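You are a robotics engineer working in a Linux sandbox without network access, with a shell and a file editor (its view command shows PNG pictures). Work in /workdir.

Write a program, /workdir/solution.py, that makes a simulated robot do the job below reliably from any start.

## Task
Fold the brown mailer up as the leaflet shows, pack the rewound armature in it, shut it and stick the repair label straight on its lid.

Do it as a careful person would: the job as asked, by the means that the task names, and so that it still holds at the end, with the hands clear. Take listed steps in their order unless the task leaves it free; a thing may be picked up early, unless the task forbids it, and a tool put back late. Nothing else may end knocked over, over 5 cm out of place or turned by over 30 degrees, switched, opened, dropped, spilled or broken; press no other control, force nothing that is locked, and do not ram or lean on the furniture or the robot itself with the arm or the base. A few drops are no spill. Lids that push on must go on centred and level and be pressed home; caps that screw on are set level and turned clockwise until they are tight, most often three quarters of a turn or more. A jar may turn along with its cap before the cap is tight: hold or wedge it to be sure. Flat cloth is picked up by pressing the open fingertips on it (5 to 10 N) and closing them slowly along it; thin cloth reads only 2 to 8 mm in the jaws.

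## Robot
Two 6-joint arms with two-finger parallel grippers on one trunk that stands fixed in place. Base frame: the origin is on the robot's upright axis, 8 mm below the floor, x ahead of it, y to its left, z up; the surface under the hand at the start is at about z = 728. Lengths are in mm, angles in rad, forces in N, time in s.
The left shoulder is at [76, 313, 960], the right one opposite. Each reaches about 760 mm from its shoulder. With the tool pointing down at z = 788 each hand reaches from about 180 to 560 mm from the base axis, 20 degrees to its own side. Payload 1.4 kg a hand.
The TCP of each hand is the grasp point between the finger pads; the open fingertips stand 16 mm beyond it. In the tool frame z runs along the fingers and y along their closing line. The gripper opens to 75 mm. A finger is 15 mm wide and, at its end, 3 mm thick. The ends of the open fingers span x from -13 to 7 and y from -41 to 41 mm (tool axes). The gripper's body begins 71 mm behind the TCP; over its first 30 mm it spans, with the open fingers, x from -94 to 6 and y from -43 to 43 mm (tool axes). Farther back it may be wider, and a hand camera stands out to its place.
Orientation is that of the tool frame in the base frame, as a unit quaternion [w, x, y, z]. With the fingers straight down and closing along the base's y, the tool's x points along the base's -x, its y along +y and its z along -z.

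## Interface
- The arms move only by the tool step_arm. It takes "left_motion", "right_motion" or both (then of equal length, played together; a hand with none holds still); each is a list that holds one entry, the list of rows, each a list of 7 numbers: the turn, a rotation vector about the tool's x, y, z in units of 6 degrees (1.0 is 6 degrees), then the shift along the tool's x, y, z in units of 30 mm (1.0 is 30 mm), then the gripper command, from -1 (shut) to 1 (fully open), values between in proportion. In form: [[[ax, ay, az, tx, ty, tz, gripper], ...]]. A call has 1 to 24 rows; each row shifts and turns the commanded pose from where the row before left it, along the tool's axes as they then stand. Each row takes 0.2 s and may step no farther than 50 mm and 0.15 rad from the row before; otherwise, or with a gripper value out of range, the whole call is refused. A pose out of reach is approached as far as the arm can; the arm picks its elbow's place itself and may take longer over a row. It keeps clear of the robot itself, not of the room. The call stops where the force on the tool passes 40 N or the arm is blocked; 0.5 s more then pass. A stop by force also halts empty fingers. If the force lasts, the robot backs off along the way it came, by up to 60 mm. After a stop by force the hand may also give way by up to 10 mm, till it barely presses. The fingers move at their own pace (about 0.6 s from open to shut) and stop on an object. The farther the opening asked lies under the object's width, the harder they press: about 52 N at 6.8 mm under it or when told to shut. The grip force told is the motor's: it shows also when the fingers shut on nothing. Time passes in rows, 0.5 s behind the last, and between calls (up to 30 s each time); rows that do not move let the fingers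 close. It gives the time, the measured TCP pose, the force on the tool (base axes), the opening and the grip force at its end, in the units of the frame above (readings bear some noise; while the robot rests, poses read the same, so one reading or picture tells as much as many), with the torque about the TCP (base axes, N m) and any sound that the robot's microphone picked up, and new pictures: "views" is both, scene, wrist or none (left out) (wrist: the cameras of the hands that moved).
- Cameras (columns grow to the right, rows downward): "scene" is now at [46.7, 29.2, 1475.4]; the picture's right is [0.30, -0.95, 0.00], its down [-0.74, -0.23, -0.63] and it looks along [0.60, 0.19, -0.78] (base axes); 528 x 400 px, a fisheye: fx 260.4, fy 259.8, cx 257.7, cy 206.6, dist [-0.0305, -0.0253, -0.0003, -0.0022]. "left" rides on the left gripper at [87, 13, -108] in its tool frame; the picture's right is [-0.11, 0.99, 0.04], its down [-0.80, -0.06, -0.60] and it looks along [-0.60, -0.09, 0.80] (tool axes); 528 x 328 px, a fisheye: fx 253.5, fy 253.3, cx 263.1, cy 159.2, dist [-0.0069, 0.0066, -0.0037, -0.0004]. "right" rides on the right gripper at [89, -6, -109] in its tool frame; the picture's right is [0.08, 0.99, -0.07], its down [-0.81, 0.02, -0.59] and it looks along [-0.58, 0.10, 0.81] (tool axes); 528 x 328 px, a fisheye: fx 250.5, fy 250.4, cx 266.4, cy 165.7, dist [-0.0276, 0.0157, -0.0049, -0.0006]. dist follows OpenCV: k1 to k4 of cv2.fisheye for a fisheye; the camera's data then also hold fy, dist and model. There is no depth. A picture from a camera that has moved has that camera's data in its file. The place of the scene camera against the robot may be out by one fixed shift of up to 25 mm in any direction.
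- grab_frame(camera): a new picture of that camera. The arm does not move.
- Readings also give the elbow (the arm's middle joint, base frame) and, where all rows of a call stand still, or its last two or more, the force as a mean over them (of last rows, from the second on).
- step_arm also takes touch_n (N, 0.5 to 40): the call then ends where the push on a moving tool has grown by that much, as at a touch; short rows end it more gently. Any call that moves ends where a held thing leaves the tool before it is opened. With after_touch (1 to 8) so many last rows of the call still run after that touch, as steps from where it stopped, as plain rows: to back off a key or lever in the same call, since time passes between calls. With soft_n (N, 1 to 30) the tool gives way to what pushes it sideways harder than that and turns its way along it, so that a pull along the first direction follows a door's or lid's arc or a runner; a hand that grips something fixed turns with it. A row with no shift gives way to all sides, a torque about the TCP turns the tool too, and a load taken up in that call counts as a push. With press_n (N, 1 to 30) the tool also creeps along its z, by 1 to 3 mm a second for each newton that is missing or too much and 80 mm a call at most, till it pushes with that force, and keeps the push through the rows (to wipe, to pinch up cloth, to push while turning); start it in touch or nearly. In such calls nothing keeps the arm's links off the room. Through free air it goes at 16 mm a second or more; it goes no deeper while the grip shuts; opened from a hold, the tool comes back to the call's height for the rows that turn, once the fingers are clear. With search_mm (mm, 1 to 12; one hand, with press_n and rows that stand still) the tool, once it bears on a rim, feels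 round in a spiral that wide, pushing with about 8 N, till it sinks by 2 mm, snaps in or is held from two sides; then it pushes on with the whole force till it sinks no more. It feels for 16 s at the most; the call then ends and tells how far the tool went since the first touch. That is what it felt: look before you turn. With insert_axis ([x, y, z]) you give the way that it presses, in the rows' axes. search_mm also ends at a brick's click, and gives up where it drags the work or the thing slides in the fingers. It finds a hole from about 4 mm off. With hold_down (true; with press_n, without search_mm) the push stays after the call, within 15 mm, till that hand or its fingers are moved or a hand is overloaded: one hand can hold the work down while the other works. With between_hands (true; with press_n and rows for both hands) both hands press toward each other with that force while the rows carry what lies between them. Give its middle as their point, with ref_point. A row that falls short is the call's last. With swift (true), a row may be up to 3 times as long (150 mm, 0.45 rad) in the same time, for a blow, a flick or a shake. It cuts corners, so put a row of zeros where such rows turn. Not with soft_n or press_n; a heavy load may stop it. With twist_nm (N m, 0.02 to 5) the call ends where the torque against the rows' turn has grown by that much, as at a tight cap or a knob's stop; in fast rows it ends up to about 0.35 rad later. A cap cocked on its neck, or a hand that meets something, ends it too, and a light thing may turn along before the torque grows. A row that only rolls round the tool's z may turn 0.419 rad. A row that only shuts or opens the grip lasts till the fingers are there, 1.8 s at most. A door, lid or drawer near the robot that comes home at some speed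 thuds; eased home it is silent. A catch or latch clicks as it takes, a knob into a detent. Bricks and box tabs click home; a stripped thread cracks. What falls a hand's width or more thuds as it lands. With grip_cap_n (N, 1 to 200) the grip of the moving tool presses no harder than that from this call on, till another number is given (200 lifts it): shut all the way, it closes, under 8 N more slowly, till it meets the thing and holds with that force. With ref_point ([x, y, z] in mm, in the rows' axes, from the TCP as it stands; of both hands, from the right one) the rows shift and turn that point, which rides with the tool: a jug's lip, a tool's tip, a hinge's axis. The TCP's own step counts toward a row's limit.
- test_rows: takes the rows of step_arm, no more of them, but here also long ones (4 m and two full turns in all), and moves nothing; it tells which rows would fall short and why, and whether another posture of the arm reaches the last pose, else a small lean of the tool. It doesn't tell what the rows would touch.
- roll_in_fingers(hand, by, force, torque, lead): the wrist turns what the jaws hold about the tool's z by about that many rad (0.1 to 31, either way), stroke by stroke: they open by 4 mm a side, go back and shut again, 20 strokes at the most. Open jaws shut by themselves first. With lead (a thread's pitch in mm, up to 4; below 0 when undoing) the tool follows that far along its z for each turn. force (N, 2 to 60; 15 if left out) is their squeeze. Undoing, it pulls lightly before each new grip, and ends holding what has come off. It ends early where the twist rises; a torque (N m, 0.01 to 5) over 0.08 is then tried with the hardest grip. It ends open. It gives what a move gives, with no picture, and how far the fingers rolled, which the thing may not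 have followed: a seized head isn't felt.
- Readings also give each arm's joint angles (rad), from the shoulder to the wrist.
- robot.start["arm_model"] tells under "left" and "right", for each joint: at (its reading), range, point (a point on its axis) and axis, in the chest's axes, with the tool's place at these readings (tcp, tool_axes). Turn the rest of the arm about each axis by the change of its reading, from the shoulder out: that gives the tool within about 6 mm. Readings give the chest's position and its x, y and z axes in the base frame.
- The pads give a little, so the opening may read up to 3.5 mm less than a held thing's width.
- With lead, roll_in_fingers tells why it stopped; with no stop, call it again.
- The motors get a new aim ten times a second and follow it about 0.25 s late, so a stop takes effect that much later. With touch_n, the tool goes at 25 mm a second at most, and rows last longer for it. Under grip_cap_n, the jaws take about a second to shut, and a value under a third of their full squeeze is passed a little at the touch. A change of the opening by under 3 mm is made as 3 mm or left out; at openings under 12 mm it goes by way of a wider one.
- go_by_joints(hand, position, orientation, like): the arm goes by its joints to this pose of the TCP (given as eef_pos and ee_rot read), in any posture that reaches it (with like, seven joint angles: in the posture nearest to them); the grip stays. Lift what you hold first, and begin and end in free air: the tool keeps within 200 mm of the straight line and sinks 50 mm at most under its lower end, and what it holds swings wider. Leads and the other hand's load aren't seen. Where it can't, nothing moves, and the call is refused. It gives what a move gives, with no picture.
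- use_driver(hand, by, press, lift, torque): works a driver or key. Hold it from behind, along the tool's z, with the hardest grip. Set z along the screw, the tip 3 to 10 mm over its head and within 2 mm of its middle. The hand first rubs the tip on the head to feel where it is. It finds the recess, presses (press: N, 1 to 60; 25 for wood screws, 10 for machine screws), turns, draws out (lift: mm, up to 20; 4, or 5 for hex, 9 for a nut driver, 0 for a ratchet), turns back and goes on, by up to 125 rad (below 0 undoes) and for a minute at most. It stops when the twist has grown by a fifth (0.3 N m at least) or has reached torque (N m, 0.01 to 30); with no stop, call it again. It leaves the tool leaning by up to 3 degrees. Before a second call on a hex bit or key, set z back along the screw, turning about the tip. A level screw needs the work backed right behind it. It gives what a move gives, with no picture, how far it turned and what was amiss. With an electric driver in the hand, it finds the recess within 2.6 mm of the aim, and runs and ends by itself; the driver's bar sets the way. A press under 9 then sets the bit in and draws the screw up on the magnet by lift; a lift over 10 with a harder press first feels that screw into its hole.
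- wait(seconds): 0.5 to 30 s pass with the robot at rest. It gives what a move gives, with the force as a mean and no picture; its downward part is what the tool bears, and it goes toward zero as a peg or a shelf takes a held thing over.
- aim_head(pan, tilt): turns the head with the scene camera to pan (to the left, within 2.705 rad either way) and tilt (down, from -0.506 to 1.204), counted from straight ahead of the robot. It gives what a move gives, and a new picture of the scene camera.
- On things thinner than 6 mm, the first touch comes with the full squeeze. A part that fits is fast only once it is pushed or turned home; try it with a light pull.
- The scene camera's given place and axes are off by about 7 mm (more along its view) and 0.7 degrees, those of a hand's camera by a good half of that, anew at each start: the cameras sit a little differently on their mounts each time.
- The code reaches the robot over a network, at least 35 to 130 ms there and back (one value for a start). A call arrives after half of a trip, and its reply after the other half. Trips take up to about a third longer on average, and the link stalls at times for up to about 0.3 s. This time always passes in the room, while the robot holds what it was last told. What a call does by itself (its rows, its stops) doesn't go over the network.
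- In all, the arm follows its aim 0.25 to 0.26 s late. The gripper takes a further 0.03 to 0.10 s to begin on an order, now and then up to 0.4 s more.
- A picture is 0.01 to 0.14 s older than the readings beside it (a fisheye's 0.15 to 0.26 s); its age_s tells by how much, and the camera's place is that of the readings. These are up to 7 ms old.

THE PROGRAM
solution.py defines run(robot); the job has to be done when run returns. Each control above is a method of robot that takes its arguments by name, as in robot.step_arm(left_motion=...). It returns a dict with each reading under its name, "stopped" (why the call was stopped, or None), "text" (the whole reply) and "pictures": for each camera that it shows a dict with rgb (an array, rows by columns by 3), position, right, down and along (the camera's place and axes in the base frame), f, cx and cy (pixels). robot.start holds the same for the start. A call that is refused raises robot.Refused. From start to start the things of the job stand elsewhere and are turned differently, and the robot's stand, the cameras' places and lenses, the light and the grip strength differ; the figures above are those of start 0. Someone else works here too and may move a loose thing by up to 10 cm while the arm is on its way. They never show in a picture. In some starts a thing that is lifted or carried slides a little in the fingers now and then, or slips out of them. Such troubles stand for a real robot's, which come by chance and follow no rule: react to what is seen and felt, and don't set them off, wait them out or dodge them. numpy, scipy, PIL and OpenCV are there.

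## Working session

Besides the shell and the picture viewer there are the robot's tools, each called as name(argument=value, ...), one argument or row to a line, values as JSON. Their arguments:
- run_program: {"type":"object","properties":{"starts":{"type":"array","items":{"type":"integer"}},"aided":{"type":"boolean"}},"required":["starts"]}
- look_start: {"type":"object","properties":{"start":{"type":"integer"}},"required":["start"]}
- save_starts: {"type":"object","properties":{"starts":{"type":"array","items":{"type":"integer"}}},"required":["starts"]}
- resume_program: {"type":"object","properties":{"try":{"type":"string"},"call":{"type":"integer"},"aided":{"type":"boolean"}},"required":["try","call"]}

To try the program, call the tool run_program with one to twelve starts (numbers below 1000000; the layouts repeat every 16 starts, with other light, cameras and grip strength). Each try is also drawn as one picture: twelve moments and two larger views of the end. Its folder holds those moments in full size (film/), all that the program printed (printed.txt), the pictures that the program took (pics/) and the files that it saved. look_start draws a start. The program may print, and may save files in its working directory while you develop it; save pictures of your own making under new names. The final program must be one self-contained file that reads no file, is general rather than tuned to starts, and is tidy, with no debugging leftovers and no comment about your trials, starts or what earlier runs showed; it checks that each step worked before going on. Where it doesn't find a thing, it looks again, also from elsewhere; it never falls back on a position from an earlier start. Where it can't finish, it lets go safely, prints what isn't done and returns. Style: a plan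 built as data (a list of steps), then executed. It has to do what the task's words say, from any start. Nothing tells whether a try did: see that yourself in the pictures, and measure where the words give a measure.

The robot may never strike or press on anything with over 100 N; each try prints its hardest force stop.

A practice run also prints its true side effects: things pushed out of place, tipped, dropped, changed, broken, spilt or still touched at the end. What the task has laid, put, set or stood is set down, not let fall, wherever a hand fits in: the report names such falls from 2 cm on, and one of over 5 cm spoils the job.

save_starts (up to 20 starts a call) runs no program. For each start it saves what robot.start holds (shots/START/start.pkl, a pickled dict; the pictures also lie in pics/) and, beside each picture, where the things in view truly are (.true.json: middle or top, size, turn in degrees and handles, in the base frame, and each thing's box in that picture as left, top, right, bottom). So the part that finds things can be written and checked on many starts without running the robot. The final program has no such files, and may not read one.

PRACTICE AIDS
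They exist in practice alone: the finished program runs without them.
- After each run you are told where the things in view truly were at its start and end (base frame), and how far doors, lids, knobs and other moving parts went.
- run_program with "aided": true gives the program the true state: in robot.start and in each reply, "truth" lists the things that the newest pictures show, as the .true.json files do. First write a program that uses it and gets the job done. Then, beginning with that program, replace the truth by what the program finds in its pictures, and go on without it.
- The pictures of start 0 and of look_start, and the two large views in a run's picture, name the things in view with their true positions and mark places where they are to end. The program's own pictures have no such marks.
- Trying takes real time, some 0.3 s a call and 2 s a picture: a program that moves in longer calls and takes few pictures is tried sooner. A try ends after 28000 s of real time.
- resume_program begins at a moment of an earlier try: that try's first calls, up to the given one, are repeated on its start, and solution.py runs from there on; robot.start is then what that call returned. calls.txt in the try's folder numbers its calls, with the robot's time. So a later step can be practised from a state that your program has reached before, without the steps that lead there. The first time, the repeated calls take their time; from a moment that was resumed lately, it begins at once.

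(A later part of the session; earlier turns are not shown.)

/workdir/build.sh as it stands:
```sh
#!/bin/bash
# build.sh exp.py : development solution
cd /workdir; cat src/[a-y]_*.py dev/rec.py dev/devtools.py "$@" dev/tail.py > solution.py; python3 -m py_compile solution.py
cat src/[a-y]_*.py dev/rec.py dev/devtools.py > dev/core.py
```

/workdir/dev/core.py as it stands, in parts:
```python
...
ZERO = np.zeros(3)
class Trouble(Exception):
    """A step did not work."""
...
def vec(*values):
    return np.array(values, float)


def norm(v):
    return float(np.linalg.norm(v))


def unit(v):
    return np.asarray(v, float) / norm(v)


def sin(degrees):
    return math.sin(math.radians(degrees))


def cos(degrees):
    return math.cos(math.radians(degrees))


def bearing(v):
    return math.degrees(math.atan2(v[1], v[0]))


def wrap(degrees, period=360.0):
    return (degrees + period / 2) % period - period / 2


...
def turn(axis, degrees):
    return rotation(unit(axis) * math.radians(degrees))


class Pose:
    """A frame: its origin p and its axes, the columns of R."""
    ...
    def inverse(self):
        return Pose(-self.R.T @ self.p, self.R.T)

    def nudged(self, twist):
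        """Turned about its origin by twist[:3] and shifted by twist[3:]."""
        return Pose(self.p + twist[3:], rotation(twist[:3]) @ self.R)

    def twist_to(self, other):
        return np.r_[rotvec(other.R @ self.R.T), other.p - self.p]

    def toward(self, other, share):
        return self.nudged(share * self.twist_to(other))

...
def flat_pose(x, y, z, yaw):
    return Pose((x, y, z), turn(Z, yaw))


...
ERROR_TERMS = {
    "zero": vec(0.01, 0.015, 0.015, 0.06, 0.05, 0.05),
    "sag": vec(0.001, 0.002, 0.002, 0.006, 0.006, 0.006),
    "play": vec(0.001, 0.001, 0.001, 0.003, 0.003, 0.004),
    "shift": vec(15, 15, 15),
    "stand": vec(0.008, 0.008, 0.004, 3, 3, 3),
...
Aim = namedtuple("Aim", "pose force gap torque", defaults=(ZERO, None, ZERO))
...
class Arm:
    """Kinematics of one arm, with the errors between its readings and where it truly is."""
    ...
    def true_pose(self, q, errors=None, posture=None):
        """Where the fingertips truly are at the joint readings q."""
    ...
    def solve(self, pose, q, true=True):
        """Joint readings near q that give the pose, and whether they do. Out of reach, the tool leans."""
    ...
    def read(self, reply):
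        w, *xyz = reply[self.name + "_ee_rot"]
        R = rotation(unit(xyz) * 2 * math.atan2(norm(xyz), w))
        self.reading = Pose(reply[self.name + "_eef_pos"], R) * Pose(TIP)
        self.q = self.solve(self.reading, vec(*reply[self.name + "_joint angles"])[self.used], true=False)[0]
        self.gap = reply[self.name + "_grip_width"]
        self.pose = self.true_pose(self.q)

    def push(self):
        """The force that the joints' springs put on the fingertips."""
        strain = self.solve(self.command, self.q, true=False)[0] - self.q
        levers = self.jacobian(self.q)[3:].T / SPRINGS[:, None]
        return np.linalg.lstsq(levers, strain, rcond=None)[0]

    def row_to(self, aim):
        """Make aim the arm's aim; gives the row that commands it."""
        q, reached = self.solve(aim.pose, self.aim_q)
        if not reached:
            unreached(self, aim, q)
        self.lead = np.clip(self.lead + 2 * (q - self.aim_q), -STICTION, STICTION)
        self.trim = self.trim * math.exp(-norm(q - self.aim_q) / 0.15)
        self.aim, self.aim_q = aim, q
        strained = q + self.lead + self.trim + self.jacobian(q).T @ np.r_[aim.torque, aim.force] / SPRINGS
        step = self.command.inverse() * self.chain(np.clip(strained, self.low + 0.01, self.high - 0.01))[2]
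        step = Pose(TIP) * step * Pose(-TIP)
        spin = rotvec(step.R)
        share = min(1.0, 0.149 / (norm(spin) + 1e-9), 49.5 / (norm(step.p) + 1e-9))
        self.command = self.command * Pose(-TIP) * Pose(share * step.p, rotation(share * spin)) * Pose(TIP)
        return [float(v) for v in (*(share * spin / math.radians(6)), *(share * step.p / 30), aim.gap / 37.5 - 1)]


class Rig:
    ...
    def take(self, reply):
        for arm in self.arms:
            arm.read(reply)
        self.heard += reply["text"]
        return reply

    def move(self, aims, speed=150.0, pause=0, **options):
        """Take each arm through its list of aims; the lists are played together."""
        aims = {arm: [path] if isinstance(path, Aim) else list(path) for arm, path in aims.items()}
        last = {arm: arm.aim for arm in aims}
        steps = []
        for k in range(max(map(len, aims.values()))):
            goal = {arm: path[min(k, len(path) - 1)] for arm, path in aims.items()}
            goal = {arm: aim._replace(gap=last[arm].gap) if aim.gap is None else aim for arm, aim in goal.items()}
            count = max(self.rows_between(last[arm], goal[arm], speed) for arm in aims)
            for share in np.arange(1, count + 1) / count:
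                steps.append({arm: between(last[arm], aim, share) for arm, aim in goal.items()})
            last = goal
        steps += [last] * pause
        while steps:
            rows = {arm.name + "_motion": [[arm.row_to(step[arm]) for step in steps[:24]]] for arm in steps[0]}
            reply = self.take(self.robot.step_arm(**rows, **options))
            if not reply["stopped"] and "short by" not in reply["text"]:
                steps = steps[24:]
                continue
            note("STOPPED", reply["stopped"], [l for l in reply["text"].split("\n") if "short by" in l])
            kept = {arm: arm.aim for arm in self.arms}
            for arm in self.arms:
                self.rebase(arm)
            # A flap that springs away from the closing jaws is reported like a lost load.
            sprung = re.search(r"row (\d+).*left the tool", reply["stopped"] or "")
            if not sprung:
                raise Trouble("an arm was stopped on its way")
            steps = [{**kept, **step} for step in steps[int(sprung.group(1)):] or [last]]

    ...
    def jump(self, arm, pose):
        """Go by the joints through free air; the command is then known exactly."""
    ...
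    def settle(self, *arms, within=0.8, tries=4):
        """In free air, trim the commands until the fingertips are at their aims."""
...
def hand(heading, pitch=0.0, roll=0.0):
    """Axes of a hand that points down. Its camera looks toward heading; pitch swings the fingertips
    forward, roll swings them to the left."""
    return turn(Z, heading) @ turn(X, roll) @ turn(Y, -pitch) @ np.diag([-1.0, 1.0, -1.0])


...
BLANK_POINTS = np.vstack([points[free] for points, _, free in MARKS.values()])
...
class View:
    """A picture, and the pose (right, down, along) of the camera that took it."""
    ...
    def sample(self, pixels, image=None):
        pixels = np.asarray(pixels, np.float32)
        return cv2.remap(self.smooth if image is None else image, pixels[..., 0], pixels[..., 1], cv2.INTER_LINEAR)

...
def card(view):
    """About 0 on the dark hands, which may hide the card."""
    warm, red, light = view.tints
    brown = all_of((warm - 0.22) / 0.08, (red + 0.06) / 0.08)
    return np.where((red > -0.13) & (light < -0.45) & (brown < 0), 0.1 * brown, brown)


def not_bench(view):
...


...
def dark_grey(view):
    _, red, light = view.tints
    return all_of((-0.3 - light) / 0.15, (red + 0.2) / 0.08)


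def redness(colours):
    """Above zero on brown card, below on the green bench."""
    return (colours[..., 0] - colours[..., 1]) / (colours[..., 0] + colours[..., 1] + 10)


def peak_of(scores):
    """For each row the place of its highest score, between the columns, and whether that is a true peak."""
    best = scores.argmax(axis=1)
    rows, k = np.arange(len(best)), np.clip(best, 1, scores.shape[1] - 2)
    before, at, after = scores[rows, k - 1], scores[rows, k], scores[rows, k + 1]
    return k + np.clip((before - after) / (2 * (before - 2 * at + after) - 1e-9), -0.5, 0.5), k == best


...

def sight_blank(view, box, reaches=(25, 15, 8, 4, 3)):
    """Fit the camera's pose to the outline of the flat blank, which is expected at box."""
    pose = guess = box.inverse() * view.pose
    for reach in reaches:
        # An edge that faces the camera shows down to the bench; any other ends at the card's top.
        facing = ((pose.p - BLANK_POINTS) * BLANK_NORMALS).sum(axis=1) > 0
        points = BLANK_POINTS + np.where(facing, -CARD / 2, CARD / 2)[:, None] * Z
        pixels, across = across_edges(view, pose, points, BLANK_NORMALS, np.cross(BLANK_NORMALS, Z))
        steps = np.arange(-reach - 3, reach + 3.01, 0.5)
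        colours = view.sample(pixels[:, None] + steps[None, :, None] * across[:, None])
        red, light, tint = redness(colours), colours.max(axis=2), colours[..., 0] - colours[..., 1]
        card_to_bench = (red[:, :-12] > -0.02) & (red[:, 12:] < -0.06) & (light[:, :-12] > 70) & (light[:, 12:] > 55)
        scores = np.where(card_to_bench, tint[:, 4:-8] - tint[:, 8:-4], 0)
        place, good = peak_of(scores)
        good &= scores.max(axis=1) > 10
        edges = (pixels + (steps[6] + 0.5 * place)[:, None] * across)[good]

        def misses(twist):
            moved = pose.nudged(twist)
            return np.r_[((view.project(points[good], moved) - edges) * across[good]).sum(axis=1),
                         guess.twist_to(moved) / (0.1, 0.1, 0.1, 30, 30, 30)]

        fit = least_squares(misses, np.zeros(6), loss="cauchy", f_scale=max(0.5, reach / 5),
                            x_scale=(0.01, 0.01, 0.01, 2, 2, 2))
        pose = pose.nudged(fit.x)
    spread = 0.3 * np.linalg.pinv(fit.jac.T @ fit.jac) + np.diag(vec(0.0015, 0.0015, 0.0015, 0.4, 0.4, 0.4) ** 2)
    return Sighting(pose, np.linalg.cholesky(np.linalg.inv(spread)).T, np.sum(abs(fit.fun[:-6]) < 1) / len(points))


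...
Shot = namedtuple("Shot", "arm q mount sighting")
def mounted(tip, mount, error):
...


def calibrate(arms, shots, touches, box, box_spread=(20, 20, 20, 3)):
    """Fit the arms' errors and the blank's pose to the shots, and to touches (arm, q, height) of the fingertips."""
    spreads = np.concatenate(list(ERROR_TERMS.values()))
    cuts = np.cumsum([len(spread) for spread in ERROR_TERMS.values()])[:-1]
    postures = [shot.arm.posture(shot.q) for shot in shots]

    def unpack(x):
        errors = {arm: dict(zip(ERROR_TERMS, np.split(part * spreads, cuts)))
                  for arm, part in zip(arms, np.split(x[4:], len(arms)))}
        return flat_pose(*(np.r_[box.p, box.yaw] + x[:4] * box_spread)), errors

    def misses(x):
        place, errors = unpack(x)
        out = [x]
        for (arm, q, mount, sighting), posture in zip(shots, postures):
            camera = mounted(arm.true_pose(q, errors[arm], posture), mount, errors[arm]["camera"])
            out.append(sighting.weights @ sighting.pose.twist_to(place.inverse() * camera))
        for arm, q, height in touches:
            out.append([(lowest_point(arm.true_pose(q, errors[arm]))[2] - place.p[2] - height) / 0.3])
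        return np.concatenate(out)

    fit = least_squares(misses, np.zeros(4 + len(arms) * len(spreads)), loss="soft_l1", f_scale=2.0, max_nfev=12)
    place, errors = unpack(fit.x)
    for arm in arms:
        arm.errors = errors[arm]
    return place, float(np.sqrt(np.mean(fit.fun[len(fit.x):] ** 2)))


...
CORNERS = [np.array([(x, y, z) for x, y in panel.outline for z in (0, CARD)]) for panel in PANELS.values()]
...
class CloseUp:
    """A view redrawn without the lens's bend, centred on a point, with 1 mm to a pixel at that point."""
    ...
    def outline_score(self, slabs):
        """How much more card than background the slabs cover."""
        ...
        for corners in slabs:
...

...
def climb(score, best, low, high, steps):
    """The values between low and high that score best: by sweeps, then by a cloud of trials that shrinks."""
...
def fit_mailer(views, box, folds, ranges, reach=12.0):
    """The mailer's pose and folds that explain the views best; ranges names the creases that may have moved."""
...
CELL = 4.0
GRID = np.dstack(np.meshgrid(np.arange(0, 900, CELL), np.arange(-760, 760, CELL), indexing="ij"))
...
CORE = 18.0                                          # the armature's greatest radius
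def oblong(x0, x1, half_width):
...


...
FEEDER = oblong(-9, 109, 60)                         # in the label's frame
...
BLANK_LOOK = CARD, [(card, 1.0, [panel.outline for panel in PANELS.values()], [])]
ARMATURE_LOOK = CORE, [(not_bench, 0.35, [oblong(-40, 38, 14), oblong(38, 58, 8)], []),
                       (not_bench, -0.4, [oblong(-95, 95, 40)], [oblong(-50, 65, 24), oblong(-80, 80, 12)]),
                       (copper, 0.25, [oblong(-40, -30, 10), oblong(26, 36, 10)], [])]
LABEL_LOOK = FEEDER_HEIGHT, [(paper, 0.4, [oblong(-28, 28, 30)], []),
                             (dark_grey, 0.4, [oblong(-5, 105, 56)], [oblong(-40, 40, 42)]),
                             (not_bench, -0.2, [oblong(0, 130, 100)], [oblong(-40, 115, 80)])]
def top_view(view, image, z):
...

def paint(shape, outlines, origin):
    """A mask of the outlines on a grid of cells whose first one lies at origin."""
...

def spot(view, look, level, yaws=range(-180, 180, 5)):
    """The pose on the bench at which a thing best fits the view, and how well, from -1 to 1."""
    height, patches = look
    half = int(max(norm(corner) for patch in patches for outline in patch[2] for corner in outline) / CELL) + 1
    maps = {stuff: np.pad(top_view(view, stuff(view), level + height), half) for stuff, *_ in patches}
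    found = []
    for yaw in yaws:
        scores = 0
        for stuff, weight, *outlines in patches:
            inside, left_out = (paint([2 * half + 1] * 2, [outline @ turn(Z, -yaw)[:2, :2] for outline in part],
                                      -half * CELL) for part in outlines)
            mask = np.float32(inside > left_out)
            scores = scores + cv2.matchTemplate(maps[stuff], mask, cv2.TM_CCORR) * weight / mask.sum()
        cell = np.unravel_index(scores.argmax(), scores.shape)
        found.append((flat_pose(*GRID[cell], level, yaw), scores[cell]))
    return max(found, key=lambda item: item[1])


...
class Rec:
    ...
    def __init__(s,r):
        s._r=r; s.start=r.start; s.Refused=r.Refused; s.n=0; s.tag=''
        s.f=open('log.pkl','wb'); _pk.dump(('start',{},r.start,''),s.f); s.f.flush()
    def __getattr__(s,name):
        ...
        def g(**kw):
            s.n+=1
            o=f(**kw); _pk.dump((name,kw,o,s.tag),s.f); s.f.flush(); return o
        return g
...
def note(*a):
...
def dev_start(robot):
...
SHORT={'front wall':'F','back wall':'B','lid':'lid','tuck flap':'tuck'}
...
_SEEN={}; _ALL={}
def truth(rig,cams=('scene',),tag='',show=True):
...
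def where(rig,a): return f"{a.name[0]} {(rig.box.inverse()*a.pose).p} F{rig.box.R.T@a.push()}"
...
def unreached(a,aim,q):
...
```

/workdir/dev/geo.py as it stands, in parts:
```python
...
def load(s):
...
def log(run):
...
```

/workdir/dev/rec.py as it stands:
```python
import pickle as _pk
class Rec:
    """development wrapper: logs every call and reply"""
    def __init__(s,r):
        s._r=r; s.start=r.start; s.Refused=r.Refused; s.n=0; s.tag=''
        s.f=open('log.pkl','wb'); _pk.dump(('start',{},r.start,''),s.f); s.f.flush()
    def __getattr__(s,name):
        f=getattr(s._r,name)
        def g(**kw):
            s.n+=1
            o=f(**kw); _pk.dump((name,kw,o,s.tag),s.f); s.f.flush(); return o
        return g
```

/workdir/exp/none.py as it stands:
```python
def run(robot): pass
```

```bash
cd /workdir && python3 - <<'E'
s=open('src/d_vision.py').read()
a=s.index('def redness('); b=s.index('def peak_of(')
s=s[:a]+s[b:]
s=s.replace('''def sight_blank(view, box, reaches=(25, 15, 8, 4, 3)):
    """Fit the camera's pose to the outline of the flat blank, which is expected at box."""
    pose = guess = box.inverse() * view.pose
    for reach in reaches:''','''def sight_blank(view, box, doubt=(0.1, 0.1, 0.1, 30, 30, 30)):
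    """Fit the camera's pose to the outline of the flat blank, which is expected at box."""
    pose = guess = box.inverse() * view.pose
    layers = np.dstack([card(view), not_bench(view), view.smooth[..., 0] - view.smooth[..., 1]])
    for reach in (20, 12, 7, 4, 3):''')
s=s.replace('''        colours = view.sample(pixels[:, None] + steps[None, :, None] * across[:, None])
        red, light, tint = redness(colours), colours.max(axis=2), colours[..., 0] - colours[..., 1]
        card_to_bench = (red[:, :-12] > -0.02) & (red[:, 12:] < -0.06) & (light[:, :-12] > 70) & (light[:, 12:] > 55)
''','''        profiles = view.sample(pixels[:, None] + steps[None, :, None] * across[:, None], layers)
        brown, other, tint = np.moveaxis(profiles, 2, 0)
        card_to_bench = (brown[:, :-12] > 0.2) & (other[:, 12:] < -0.2)
''')
s=s.replace("view.smooth[..., 0] - view.smooth[..., 1]])","np.float32(np.expm1(red + 0.05) * np.exp(light))])").replace("    layers = np.dstack","    _, red, light = view.tints\n    layers = np.dstack")
s=s.replace('guess.twist_to(moved) / (0.1, 0.1, 0.1, 30, 30, 30)]','guess.twist_to(moved) / doubt]')
open('src/d_vision.py','w').write(s)
s=open('src/f_things.py').read()
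s=s.replace('''def spot(view, look, level, yaws=range(-180, 180, 5)):
    """The pose on the bench at which a thing best fits the view, and how well, from -1 to 1."""''','''def cells_near(point, radius):
    return np.linalg.norm(GRID - point[:2], axis=2) < radius


def spot(view, look, level, region, yaws=range(-180, 180, 5)):
    """The pose within a region of cells at which a thing best fits the view, and how well, from -1 to 1."""''').replace("scores = 0\n","scores = np.where(region, 0.0, -2.0)\n")
s+='''class Bench:
    """Where the bench is, and how far each place on it is from the things that are not to be touched."""

    def __init__(self, view, box, armature, label):
        green = ndimage.binary_opening(top_view(view, not_bench(view), box.p[2]) < -0.3, iterations=2)
        loose = self.cover([box(corners[::2]) for corners in CORNERS] + [laid(armature, oblong(-80, 80, 25))])
        free = ndimage.binary_closing(green | ndimage.binary_dilation(loose, iterations=5), iterations=4)
        parts = ndimage.label(free)[0]
        top = self.cover([cv2.convexHull(np.float32(GRID[parts == np.median(parts[loose])]))[:, 0]])
        self.support = CELL * ndimage.distance_transform_edt(top)
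        standing = ndimage.binary_opening(top & ~free, iterations=5) | self.cover([laid(label, FEEDER)])
        self.clearance = CELL * ndimage.distance_transform_edt(~standing)

    @staticmethod
    def cover(outlines):
        return paint(GRID.shape[:2], outlines, GRID[0, 0]) > 0

    @staticmethod
    def least(field, points):
        cells = (np.atleast_2d(points)[:, :2] - GRID[0, 0]) / CELL
        return ndimage.map_coordinates(field, cells.T, order=1, mode="nearest").min()


def laid(pose, outline):
    return pose([(x, y, 0) for x, y in outline])


'''
open('src/f_things.py','w').write(s)
E
./build.sh exp/none.py
cat > dev/evspot.py <<'E'
import sys,time; sys.path.insert(0,'/workdir/dev')
from core import *
import geo
REG=cells_near(vec(60,300),690)|cells_near(vec(60,-300),690); ims=[]; O=[]
for s in range(32):
    d,T=geo.load(s); T={**geo.load((s+16)%32)[1],**T}; v=View(d['pictures']['scene']); o=[]; t=time.time(); P=[]
    for n,look,dy in (('brown mailer',BLANK_LOOK,0),('rewound armature',ARMATURE_LOOK,0),('repair label',LABEL_LOOK,90)):
        p,sc=spot(v,look,720,REG); P.append(p); ok=norm(p.p[:2]-T[n]['centre'][:2])<50 and abs(wrap(p.yaw-T[n]['yaw']-dy,180 if 'arm' in n else 360))<15
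        o+=[f'{100*sc:.0f}'+('' if ok else 'X')]
    O.append(f"{s}:"+' '.join(o))
    if s>=16:
        b=Bench(v,*P); im=top_view(v,v.rgb,720)[...,::-1].copy(); im[b.support==0]//=3; im[b.clearance==0,2]=255; ims.append(im[::-1,::-1])
print(' | '.join(O)); cv2.imwrite('tmp/m.png',np.vstack([np.hstack(ims[i:i+4]) for i in range(0,16,4)]))
E
python3 dev/evspot.py
```

```text
0:83 72 69X | 1:97 93 98 | 2:93 93 66X | 3:78 62 77X | 4:88 90 73X | 5:34 86 71X | 6:87 88 84 | 7:94 69 75 | 8:93 93 81 | 9:88 77 93 | 10:93 67 75X | 11:88 78 88 | 12:88 81 91 | 13:85 50X 77X | 14:91 86 86 | 15:82 97 58X | 16:82 72 69X | 17:93 91 97 | 18:95 96 75 | 19:81 91 73X | 20:77 61 69X | 21:52 91 85 | 22:80 84 71X | 23:92 67 66X | 24:71 90 91 | 25:87 77 74X | 26:88 55X 72X | 27:78 76 66X | 28:91 73 94 | 29:87 97 76 | 30:84 85 70 | 31:73 69 76
```

View /workdir/tmp/m.png

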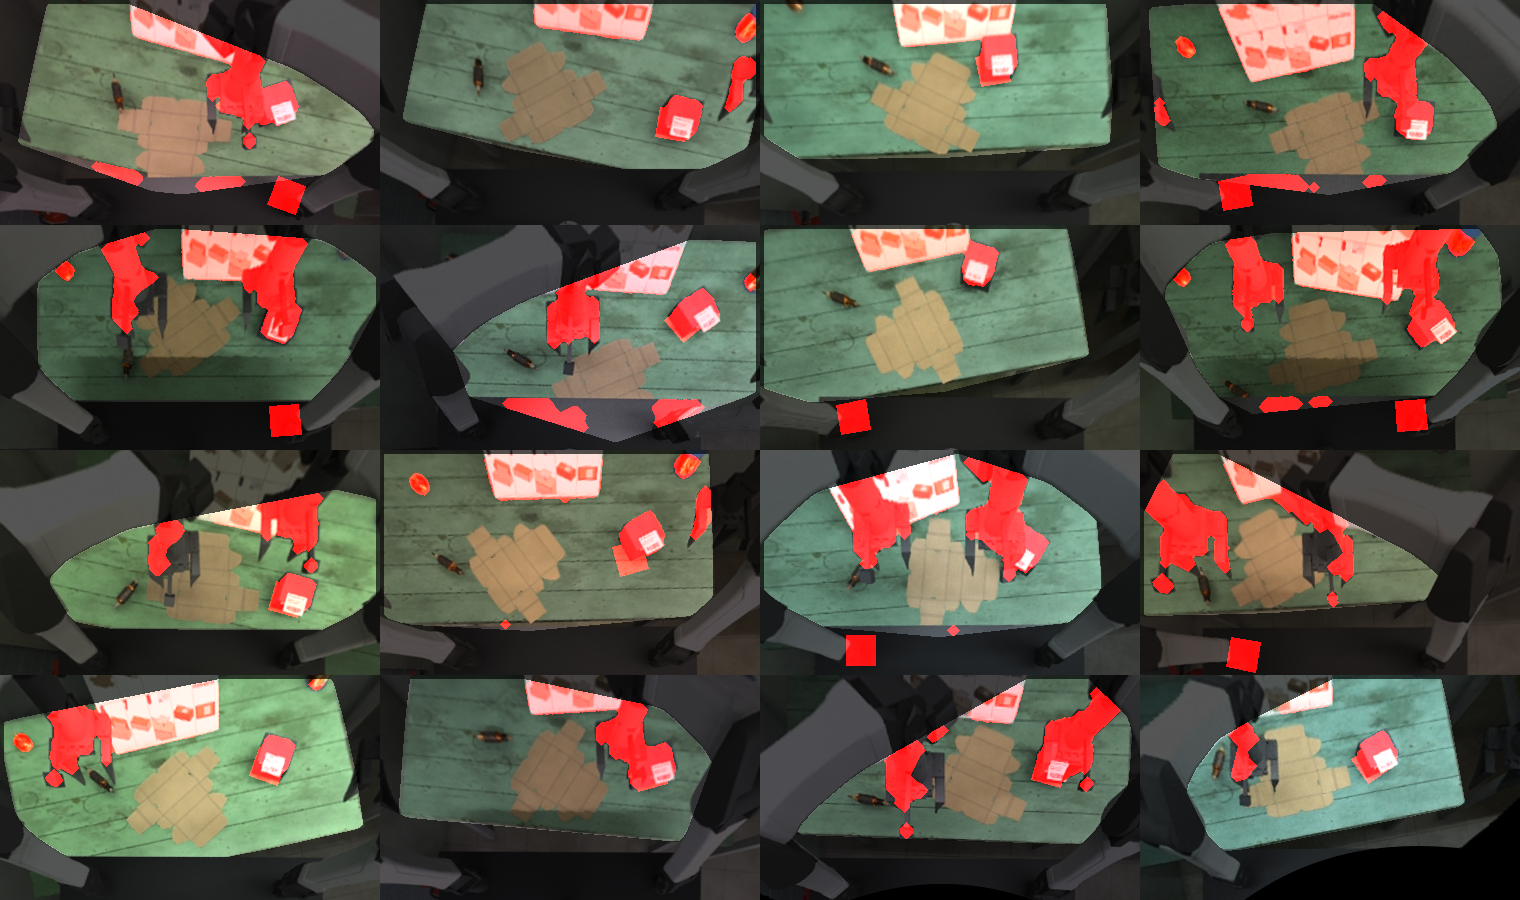

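```bash
cd /workdir && python3 - <<'E'
s=open('src/f_things.py').read()
s=s.replace('''        parts = ndimage.label(free)[0]
        top = self.cover([cv2.convexHull(np.float32(GRID[parts == np.median(parts[loose])]))[:, 0]])
''','''        parts = ndimage.label(free)[0]
        top = self.cover([cv2.convexHull(np.float32(GRID[green & (parts == np.median(parts[loose]))]))[:, 0]])
''')
open('src/f_things.py','w').write(s)
s=open('src/d_vision.py').read()
s=s.replace("good &= scores.max(axis=1) > 10","good &= scores.max(axis=1) > 0.06")
a=s.index('def calibrate(')
s=s[:a]+'''def fit_errors(arms, shots, box):
    """The blank's pose and the arms' errors that explain the shots, and the misfit that is left."""
    spreads = np.concatenate(list(ERROR_TERMS.values()))
    cuts = np.cumsum([len(spread) for spread in ERROR_TERMS.values()])[:-1]
    postures = [shot.arm.posture(shot.q) for shot in shots]

    def unpack(x):
        errors = {arm: dict(zip(ERROR_TERMS, np.split(part * spreads, cuts)))
                  for arm, part in zip(arms, np.split(x[4:], len(arms)))}
        return flat_pose(*(np.r_[box.p, box.yaw] + x[:4] * (20, 20, 10, 3))), errors

    def misses(x):
        place, errors = unpack(x)
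        out = [x]
        for (arm, q, mount, sighting), posture in zip(shots, postures):
            camera = mounted(arm.true_pose(q, errors[arm], posture), mount, errors[arm]["camera"])
            out.append(sighting.weights @ sighting.pose.twist_to(place.inverse() * camera))
        return np.concatenate(out)

    fit = least_squares(misses, np.zeros(4 + len(arms) * len(spreads)), loss="soft_l1", f_scale=2.0, max_nfev=12)
    fit_errors.last = fit, unpack  # DEV
    return *unpack(fit.x), float(np.sqrt(np.mean(fit.fun[len(fit.x):] ** 2)))


'''
open('src/d_vision.py','w').write(s)
s=open('src/b_arm.py').read()
s=s.replace('''        if not reached:
            unreached(self, aim, q)
''','''        if not reached: unreached(self, aim, q)  # DEV
''').replace('''if "short by" in l])
''','''if "short by" in l])  # DEV
''')
open('src/b_arm.py','w').write(s)
E
python3 - <<'E'
import sys; sys.path.insert(0,'/workdir/dev')
from core import *
import geo
d,T=geo.load(0); a=Arm('left',d); print(np.degrees(a.low),np.degrees(a.high),a.points[0],a.points[1])
for p in ((260,440,1030),(260,440,1000),(330,310,890),(300,330,950)):
    q,ok=a.solve(Pose(p,hand(-30)),vec(0,.5,1.5,1,1.57,0)); print(ok,np.degrees(q))
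L=geo.log('003')
for n,k,o,t in L[1:5]: print(n,{x:np.round(y,2) if x=='position' else '' for x,y in k.items()})
L=geo.log('075'); print([o['text'] for n,k,o,t in L if n=='step_arm'][3])
E
```

```text
[-148.  -88.    2.  -88.    2. -118.] [173. 118. 175.  88. 178. 118.] [ 60.  300.  919.1] [ 75.5 312.6 960. ]
False [-25.8  -4.6  93.8  85.7  90.8 -55.9]
True [-26.4  -1.   97.4  83.6  90.  -56.4]
True [  2.2  10.3 110.4  59.3  90.  -27.8]
True [ -1.7   1.4 106.3  72.2  90.  -31.6]
aim_head {'pan': '', 'tilt': ''}
aim_head {'pan': '', 'tilt': ''}
aim_head {'pan': '', 'tilt': ''}
aim_head {'pan': '', 'tilt': ''}
time_s: 511.0
left_eef_pos: [429.7, 108.3, 867.8]
left_ee_rot: [0.11, 0.357, 0.925, -0.06]
left_force: [1.6, -0.6, -0.5]
left_ft_torque: [-0.01, -0.06, 0.02]
left_grip_width: 0.0
left_grasp_force: 38.4
left_joint angles: [0.466, 0.562, 0.0, 1.538, 0.81, 1.473, -0.26]
left_elbow: [203.1, 227.8, 1183.0]
right_eef_pos: [420.5, -44.6, 820.9]
right_ee_rot: [0.24, 0.51, 0.749, 0.349]
right_force: [-1.5, -0.4, 0.6]
right_ft_torque: [0.0, 0.02, 0.01]
right_grip_width: 0.0
right_grasp_force: 51.2
right_joint angles: [0.578, 0.443, 0.0, 2.45, -0.616, 1.73, 1.7]
right_elbow: [172.1, -227.0, 1199.3]
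right joints allow a turn about the tool's z of: [0.349, -3.84]
chest position: [-0.0, -0.1, 959.8]
chest axes: [[1.0, 0.0, 0.0], [0.0, 1.0, 0.0], [0.0, 0.0, 1.0]]
head pan, tilt: [-0.201, 1.098]
```

```bash
cd /workdir && cat > src/g_job.py <<'E'
# ---------------------------------------------------------------- what the robot knows, and how it looks

NEAREST = 190.0                                      # nearer than this, the robot's plate hides the bench
CLEAR = 120.0                                        # above the bench, over all that lies or stands on it

# Places from which to search: the left hand's (the right one's is mirrored), and the head's pan and tilt.
LOOKOUTS = [((260, 440, 1000), 0.0, 1.05), ((290, 290, 1000), 0.0, 1.05), ((380, 440, 960), 0.0, 0.9)]

# Heading, pitch and roll of the right hand (the left one's are mirrored), and its distance from the blank.
FEW_SHOTS = [(0, 0, 10, 170), (45, 30, 0, 150), (95, 15, -10, 130), (0, 10, 40, 150)]
MANY_SHOTS = [(0, 0, 0, 130), (0, -10, 20, 100), (-35, 0, 35, 130), (0, 0, 55, 170), (0, 25, 45, 160), (0, 30, 0, 110),
              (45, 45, 0, 140), (45, 0, 0, 95), (95, 10, -30, 115), (95, 25, 0, 105), (95, 55, 0, 165),
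              (130, 20, -35, 130)]


def require(condition, complaint):
    if not condition:
        raise Trouble(complaint)


def reaching(arm, point, heading):
    """Axes of a hand at point: upright where it can be, leaning outward far off and inward near the plate."""
    out = (point - arm.points[0]) * (1, 1, 0)
    lean = turn(np.cross(out, Z), max(0.0, norm(out) - 440) / 4.2) @ turn(Y, np.clip((260 - point[0]) / 3, 0, 25))
    return lean @ hand(heading)


class Job(Rig):
    """The robot and its knowledge of the things."""

    def __init__(self, robot):
        super().__init__(robot)
        self.level = robot.start["chest position"][2] - 240.0      # a guess until the hands' cameras have seen it
        self.head = Pose()                                         # from the scene camera's told pose to its true one
        self.box = self.armature = self.label = self.bench = None
        self.folds = {}
        self.within_reach = (cells_near(self.left.points[0], 690) | cells_near(self.right.points[0], 690)) \
            & (GRID[..., 0] > NEAREST)

    def view(self, arm=None):
        """A new picture by that arm's camera, or else by the scene camera."""
        name = arm.name if arm else "scene"
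        view = View(self.robot.grab_frame(camera=name)["pictures"][name])
        if arm:
            view.pose = mounted(arm.pose, arm.reading.inverse() * view.told, arm.errors["camera"])
        else:
            view.pose = self.head * view.told
        return view

    def travel(self, aims, speed=220.0):
        """Take arms to their aims by a way that is clear of the things on the bench."""
        def raised(aim):
            return Aim(Pose(np.maximum(aim.pose.p, (-np.inf, -np.inf, self.level + CLEAR)), aim.pose.R), ZERO, aim.gap)

        self.move({arm: [raised(arm.aim), raised(aim), aim] for arm, aim in aims.items()}, speed)

    def park(self, *arms):
        self.travel({arm: Aim(Pose((330, arm.side * 330, self.level + 175), hand(-arm.side * 15)), gap=75)
                     for arm in arms})

    def survey(self):
        """Find the flat blank, the armature, the label and the free room on the bench."""
        for (x, y, z), pan, tilt in LOOKOUTS:
            self.travel({arm: Aim(Pose((x, arm.side * y, z), hand(-arm.side * 30)), gap=75) for arm in self.arms})
            self.take(self.robot.aim_head(pan=pan, tilt=tilt))
            view = self.view()
            found = [spot(view, look, self.level, self.within_reach) for look in (BLANK_LOOK, ARMATURE_LOOK, LABEL_LOOK)]
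            note("survey", [round(float(score), 2) for _, score in found])  # DEV
            if all(score > least for (_, score), least in zip(found, (0.25, 0.55, 0.55))):
                self.box, self.armature, self.label = (pose for pose, _ in found)
                self.box = fit_mailer([view], self.box, {}, {})[0]
                self.bench = Bench(view, self.box, self.armature, self.label)
                return
        raise Trouble("the blank, the armature or the label was not found")

    def find_blank(self):
        view = self.view()
        box, score = spot(view, BLANK_LOOK, self.level, cells_near(self.box.p, 250))
        require(score > 0.2, "the blank was lost from sight")
        self.box = fit_mailer([view], box, {}, {})[0]
        return view

    def calibrate(self, looks):
        """Look at the flat blank from several sides, to learn where it and the hands truly are."""
        self.find_blank()
        shots, before = [], self.box
        target = before((0, 20, 0))
        target[0] = np.clip(400, target[0] - 50, target[0] + 90)
        for arm in self.arms:
            for heading, pitch, roll, distance in looks:
                pose = Pose(target, hand(-arm.side * heading, pitch, -arm.side * roll)) * Pose(-distance * Z)
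                self.move({arm: Aim(pose, gap=75)}, 200, pause=2)
                view = self.view(arm)
                box, score = spot(view, BLANK_LOOK, self.level, cells_near(before.p, 80), before.yaw + vec(-5, 0, 5))
                shot = Shot(arm, arm.q, arm.reading.inverse() * view.told, sight_blank(view, box))
                if shot.sighting.found > 0.15:
                    shots.append(shot)
            self.park(arm)
            require(sum(shot.arm is arm for shot in shots) > 0.6 * len(looks), "the blank was not seen well")
        view = self.find_blank()
        require(moved_by(before, self.box) < 6, "the blank was moved")
        box, errors, misfit = fit_errors(self.arms, shots, self.box)
        note("calib", [int(100 * shot.sighting.found) for shot in shots], misfit)  # DEV
        require(misfit < 4, "the views of the blank do not agree")
        self.head = box * sight_blank(view, self.box, (0.01, 0.01, 0.01, 12, 12, 12)).pose * view.told.inverse()
        self.box, self.level = box, box.p[2]
        for arm in self.arms:
            arm.set_errors(errors[arm])


def moved_by(a, b):
    """How far the ends of the mailer are apart in two poses."""
    return norm(a.p - b.p) + 2 * abs(wrap(a.yaw - b.yaw))


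E
cat > src/h_place.py <<'E'
# ---------------------------------------------------------------- making room

MIDDLE = vec(0, 22, 0)                               # of the flat blank, which lies within 232 of it
RING = [(245 * cos(angle), 22 + 245 * sin(angle)) for angle in range(0, 360, 5)]


def dots(x0, x1, y0, y1):
    return [(x, y) for x in np.linspace(x0, x1, 15) for y in np.linspace(y0, y1, 15)]


# The long walls are folded with the lid to the robot's left, all else with the lid away from it. For each:
# the handiest pose, the room needed among things that stand, and the room needed among things that lie.
Station = namedtuple("Station", "x y yaw room low_room")
SIDEWAYS = Station(352, -45, -14, RING + dots(-90, 130, -290, -100), RING + dots(-40, 90, 240, 295))
FACING = Station(395, 10, -84, dots(-325, 325, -95, 95) + dots(-200, 200, 95, 150), dots(-285, 285, -90, 110))


def best_place(job, station):
    """The pose nearest to the station's own that has room."""
    def cost(pose):
        short = min(15, job.bench.least(job.bench.clearance, laid(pose, station.room)))
        loose = min(60, job.bench.least(job.bench.support, pose.p))
        return norm((pose.p[:2] - station[:2]) * (2.5, 1)) - 40 * short - 10 * loose

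    return min((flat_pose(station.x + dx, station.y + dy, job.level, station.yaw)
                for dx in range(-30, 41, 10) for dy in range(-150, 181, 10)), key=cost)


def wake(job):
    for arm in job.arms:
        job.jump(arm, Pose(arm.pose.p + 5 * Z, arm.pose.R))
    job.survey()


def learn_roughly(job):
    job.calibrate(FEW_SHOTS)


def learn_exactly(job):
    job.calibrate(MANY_SHOTS)


def clear_way(job):
    """Choose where to fold, and set the armature aside if it lies there."""
    job.survey()
    job.sideways, job.facing = best_place(job, SIDEWAYS), best_place(job, FACING)
    note("places", job.sideways.p, job.facing.p)  # DEV
    sweep = np.vstack([job.box(BLANK_POINTS), laid(job.sideways, SIDEWAYS.low_room)])
    used = job.bench.cover([cv2.convexHull(np.float32(points[:, :2]))[:, 0]
                            for points in (sweep, laid(job.facing, FACING.low_room))])
    room = CELL * ndimage.distance_transform_edt(~used)
    axis = [(x, 0) for x in range(-80, 81, 20)]
    if job.bench.least(room, laid(job.armature, axis)) > CORE:
        return
    room = np.minimum.reduce([room, job.bench.clearance, job.bench.support])

    def cost(pose):
        free = min(45, job.bench.least(room, laid(pose, axis)))
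        return norm(pose.p - job.armature.p) + abs(pose.p[0] - 370) + 0.5 * abs(wrap(pose.yaw - 90, 180)) - 50 * free

    aside = min((flat_pose(x, y, job.level, yaw) for x in range(290, 520, 20) for y in range(-560, 561, 20)
                 for yaw in (-45, 0, 45, 90)), key=cost)
    note("aside", aside.p, aside.yaw, job.bench.least(room, laid(aside, axis)))  # DEV
    set_armature_aside(job, aside)


def drag_blank(job, goal):
    """Slide the blank toward goal under the shut fingertips of both hands."""
    press = 14.0
    start, end = job.box * Pose(MIDDLE), goal * Pose(MIDDLE)
    twist = start.twist_to(end) / (1 - 2.5 / press)              # the card lags behind the fingers
    if norm(twist[3:]) > 50:                                     # there is room to turn it only at the goal
        twist[:3] = 0
    twist *= min(1.0, 135 / (80 * norm(twist[:3]) + norm(twist[3:])))
    across = start.nudged(twist / 2).R.T @ Y
    inset = start.R.T @ X * np.clip(0, 290 - start.p[0], 450 - start.p[0]).clip(-40, 40)

    def over(arm, point, force=ZERO):
        return Aim(Pose(point, reaching(arm, point, -15 * arm.side)), force, 0)

    spots = {arm: start(inset + 80 * arm.side * across + 4 * Z) for arm in job.arms}
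    job.travel({arm: over(arm, point + 25 * Z) for arm, point in spots.items()})
    job.move({arm: [over(arm, point), over(arm, point, -6 * Z)] for arm, point in spots.items()}, 70)

    def track(arm):
        points = [start.nudged(share * twist)(start.inverse()(arm.pose.p)) for share in np.linspace(0, 1, 9)]
        return [over(arm, point, press * (0.6 * unit(way) - Z)) for point, way in zip(points, np.gradient(points, axis=0))]

    job.move({arm: track(arm) for arm in job.arms}, 60)
    job.move({arm: over(arm, arm.pose.p, -6 * Z) for arm in job.arms})
    job.move({arm: [over(arm, arm.pose.p), over(arm, arm.pose.p + 25 * Z)] for arm in job.arms}, 70)
    job.park(*job.arms)


def turn_sideways(job):
    for _ in range(12):
        job.find_blank()
        note("drag", job.box.p, job.box.yaw)  # DEV
        if moved_by(job.box, job.sideways) < 16:
            return
        drag_blank(job, job.sideways)
    raise Trouble("the blank could not be slid into place")


E
cat > src/k_pack.py <<'E'
# ---------------------------------------------------------------- the armature

ARMATURE_PARTS = [np.array([(x, radius * cos(angle), CORE + radius * sin(angle)) for x in ends
                            for angle in range(0, 360, 30)])
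                  for *ends, radius in [(-77, 77, 4), (-57, 66, 6.5), (-41, 37, 14), (-30, 25, 17.5), (37, 61, 11)]]


def fit_armature(views, guess):
    """The pose of the lying armature that explains the views best; it may lie either way round."""
    close_ups = [CloseUp(view, guess(CORE * Z), not_bench) for view in views]

    def score(x):
        pose = flat_pose(x[0], x[1], guess.p[2], x[2])
        return sum(view.weight * view.outline_score([pose(part) for part in ARMATURE_PARTS]) for view in close_ups)

    starts = [vec(*guess.p[:2], guess.yaw + flip) for flip in (0, 180)]
    x, y, yaw = max((climb(score, start, start - 10, start + 10, vec(2, 2, 2)) for start in starts), key=score)
    return flat_pose(x, y, guess.p[2], yaw)


def armature_grip(arm, armature):
    """The pose of the fingertips around the core of the lying armature."""
    core, axis = armature(CORE * Z), armature.R[:, 0]
    lean = reaching(arm, core, bearing(core - arm.points[0]) - 10 * arm.side)
    closing = unit(np.cross(lean[:, 2], axis * np.sign(axis @ lean[:, 0])))
    return Pose(core, np.c_[np.cross(closing, lean[:, 2]), closing, lean[:, 2]]) * Pose(9 * Z)


def find_armature(job):
    """Find the armature from above, and again from close by; gives the arm that then hovers near it."""
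    for _ in range(4):
        pose, score = spot(job.view(), ARMATURE_LOOK, job.level, job.within_reach & cells_near(job.armature.p, 250))
        if score > 0.55:
            job.armature = pose
        arm = job.left if job.armature.p[1] > 0 else job.right
        job.travel({arm: Aim(armature_grip(arm, job.armature) * Pose((-45, 0, -130)), gap=75)})
        view = job.view(arm)
        pose, score = spot(view, ARMATURE_LOOK, job.level, cells_near(job.armature.p, 160))
        note("armature", pose.p, pose.yaw, float(score))  # DEV
        if score > 0.55:
            expected, job.armature = job.armature, fit_armature([view], pose)
            if norm(job.armature.p - expected.p) < 25:
                return arm
        else:
            job.park(arm)
    raise Trouble("the armature was not found")


def pick_armature(job):
    arm = find_armature(job)
    grip = armature_grip(arm, job.armature)
    job.move({arm: [Aim(grip * Pose(-70 * Z), gap=64), Aim(grip * Pose(-35 * Z))]})
    job.settle(arm, within=1.5)
    job.move({arm: Aim(grip)}, 80)
    job.move({arm: Aim(grip, gap=0)}, 400, grip_cap_n=200)
    require(holds_armature(arm), "the armature was missed")
    return arm, grip


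def holds_armature(arm):
    return 24 < arm.gap < 44


def set_armature_aside(job, place):
    arm, grip = pick_armature(job)
    held = grip.inverse()(job.armature(CORE * Z))
    axis = grip.R.T @ job.armature.R[:, 0]

    def carrying(point, yaw):
        """The hand keeps its slant along the armature, and leans only about the armature's axis."""
        turned = turn(Z, yaw - job.armature.yaw) @ grip.R
        wanted = reaching(arm, point, 0)[:, 2]
        axes = max((turn(turned @ axis, roll) @ turned for roll in range(-60, 61, 3)), key=lambda R: R[:, 2] @ wanted)
        return Pose(point + CORE * Z, axes) * Pose(-held)

    end = max((carrying(place.p, place.yaw + flip) for flip in (0, 180)),
              key=lambda pose: -pose.R[:, 0] @ (place.p - arm.points[0]))
    way = [grip.toward(end, share) for share in np.linspace(0, 1, 5)]
    job.move({arm: [Aim(Pose(20 * Z) * pose, 4 * Z) for pose in way]}, 100)
    require(holds_armature(arm), "the armature slipped out")
    job.move({arm: [Aim(Pose(3 * Z) * end, 4 * Z), Aim(end)]}, 50)
    job.move({arm: [Aim(end, gap=60), Aim(end * Pose(-70 * Z))]}, 80)
    job.armature = place
    job.park(arm)


E
cat > src/z_plan.py <<'E'
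# ---------------------------------------------------------------- the plan

Step = namedtuple("Step", "what action arguments tries", defaults=((), 3))

PLAN = [
    Step("find the things", wake),
    Step("learn where the hands are", learn_roughly),
    Step("make room", clear_way),
    Step("lay the blank sideways", turn_sideways),
    Step("learn exactly where the hands and the blank are", learn_exactly),
]
E
python3 - <<'E'
s=open('/workdir/src/b_arm.py').read()
s=s.replace('''    def push(self):''','''    def set_errors(self, errors):
        self.errors = errors
        self.pose = self.true_pose(self.q)
        self.aim = self.aim._replace(pose=self.true_pose(self.aim_q))

    def push(self):''')
open('/workdir/src/b_arm.py','w').write(s)
E
cat > dev/harness.py <<'E'
# development harness: runs PLAN[FIRST:LAST], logs truth against belief, saves the job's state after each step
import time as _time
def true_things(job,cams=('scene',)):
    job.robot.tag='dev'; T={}
    for c in cams:
        for t in job.robot.grab_frame(camera=c).get('truth',[]): T[t['name']]=t
    job.robot.tag=''; return T
FOLDNAME={'front wall':'front','back wall':'back','lid':'lid','tuck flap':'tuck'}
for s_,n_ in ((-1,'left'),(1,'right')):
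    for a_,b_ in (('outer wall','outer'),('wall top','top'),('inner wall','inner'),('front ear','front ear'),('back ear','back ear'),('lid wing','wing')): FOLDNAME[n_+' '+a_]=(b_,s_)
def report(job,tag='',T=None):
    T=T or job.robot.truth; m=T.get('brown mailer'); o=[]
    if m and job.box:
        o+=['box',tuple(int(v) for v in(*m['centre'][:2],m['yaw'],m['tilt'])),'err',job.box.inverse()(m['centre'])-1.5*Z,float(wrap(m['yaw']-job.box.yaw))]
    for n,t in sorted(T.items()):
        if 'now' in t:
            k=SHORT[n[13:]]; b=job.folds.get(FOLDNAME[n[13:]],0)
            if abs(t['now']-_SEEN.get(k,0))>1.5: o.append(f"{k}={t['now']:.0f}"+(f"({b:.0f})" if abs(b-t['now'])>4 else '')); _SEEN[k]=t['now']
    note(f'#{job.robot.n}',tag,*o)
def peek(job,tag=''):
    true_things(job,('right','left','scene')); report(job,' .'+tag)
def save_state(job,k):
    r=job.robot; job.robot=None
    class P(pickle.Pickler):
        def persistent_id(s,o): return o.__name__ if isinstance(o,type) and globals().get(o.__name__) is o else None
    with open(f'state{k}.pkl','wb') as f: P(f).dump((job,r.n))
    job.robot=r
def load_state(path):
    class U(pickle.Unpickler):
        def persistent_load(s,n): return globals()[n]
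    return U(open(path,'rb')).load()
def run(robot):
    robot=dev_start(robot); first=0
    if RESUME:
        import glob
        first=RESUME[1]; job,robot.n=load_state(glob.glob(f'/workdir/runs/{RESUME[0]}_*/state{first}.pkl')[0]); job.robot=robot
    else: job=Job(robot)
    for k,step in list(enumerate(PLAN))[first:LAST]:
        try: ok=perform(job,step)
        except Exception as e:
            note('CRASH',repr(e),[(f.name,f.lineno) for f in traceback.extract_tb(e.__traceback__)[1:7]]); ok=False
        report(job,f'{k}:{step.action.__name__}')
        if not ok: break
        save_state(job,k+1)
    note('cpu',_time.process_time())
E
cat >> src/z_plan.py <<'E'


def perform(job, step):
    """Carry a step out, trying again where its check fails; tells whether it worked."""
    for _ in range(step.tries):
        try:
            step.action(job, *step.arguments)
            return True
        except (Trouble, job.robot.Refused) as trouble:
            print(f"{step.what}: {trouble}")
            job.let_go()
    return False


def run(robot):
    job = Job(robot)
    for k, step in enumerate(PLAN):
        if not perform(job, step):
            print("Not done:", "; ".join(left.what for left in PLAN[k:]))
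            return
    print("The armature is packed, and the mailer is shut and labelled.")
E
python3 - <<'E'
s=open('/workdir/src/g_job.py').read()
s=s.replace('''    def survey(self):''','''    def let_go(self):
        """Ease off, open the fingers and draw both hands back."""
        for arm in 2 * self.arms:
            try:
                if arm.pose.p[2] < self.level + 170 or abs(arm.pose.p[1]) < 300:
                    eased = Aim(arm.pose, ZERO, min(75.0, arm.gap + 20) if arm.gap > 1 else 0.0)
                    self.move({arm: [eased._replace(gap=None), eased, Aim(arm.pose * Pose(-80 * Z))]}, 80, grip_cap_n=200)
                    self.park(arm)
            except (Trouble, self.robot.Refused):
                continue

    def survey(self):''')
open('/workdir/src/g_job.py','w').write(s)
s=open('/workdir/dev/rec.py').read()
s=s.replace("s.tag=''\n","s.tag=''; s.truth={}\n",1).replace("o=f(**kw);","o=f(**kw); s.truth.update({t['name']:t for t in o.get('truth') or []});")
open('/workdir/dev/rec.py','w').write(s)
E
cat > mk.sh <<'E'
#!/bin/bash
# mk.sh [LAST [RUN STEP [extra.py]]] : development build of the whole plan
cd /workdir; R=None; [ -n "$2" ] && R="('$2',$3)"
cat src/*.py dev/rec.py dev/devtools.py dev/harness.py > dev/core.py
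(cat dev/core.py; echo "LAST=${1:-99}; RESUME=$R"; [ -n "$4" ] && cat $4) > solution.py; python3 -m py_compile solution.py
E
chmod +x mk.sh; ./mk.sh
```

```text
(no output)
```

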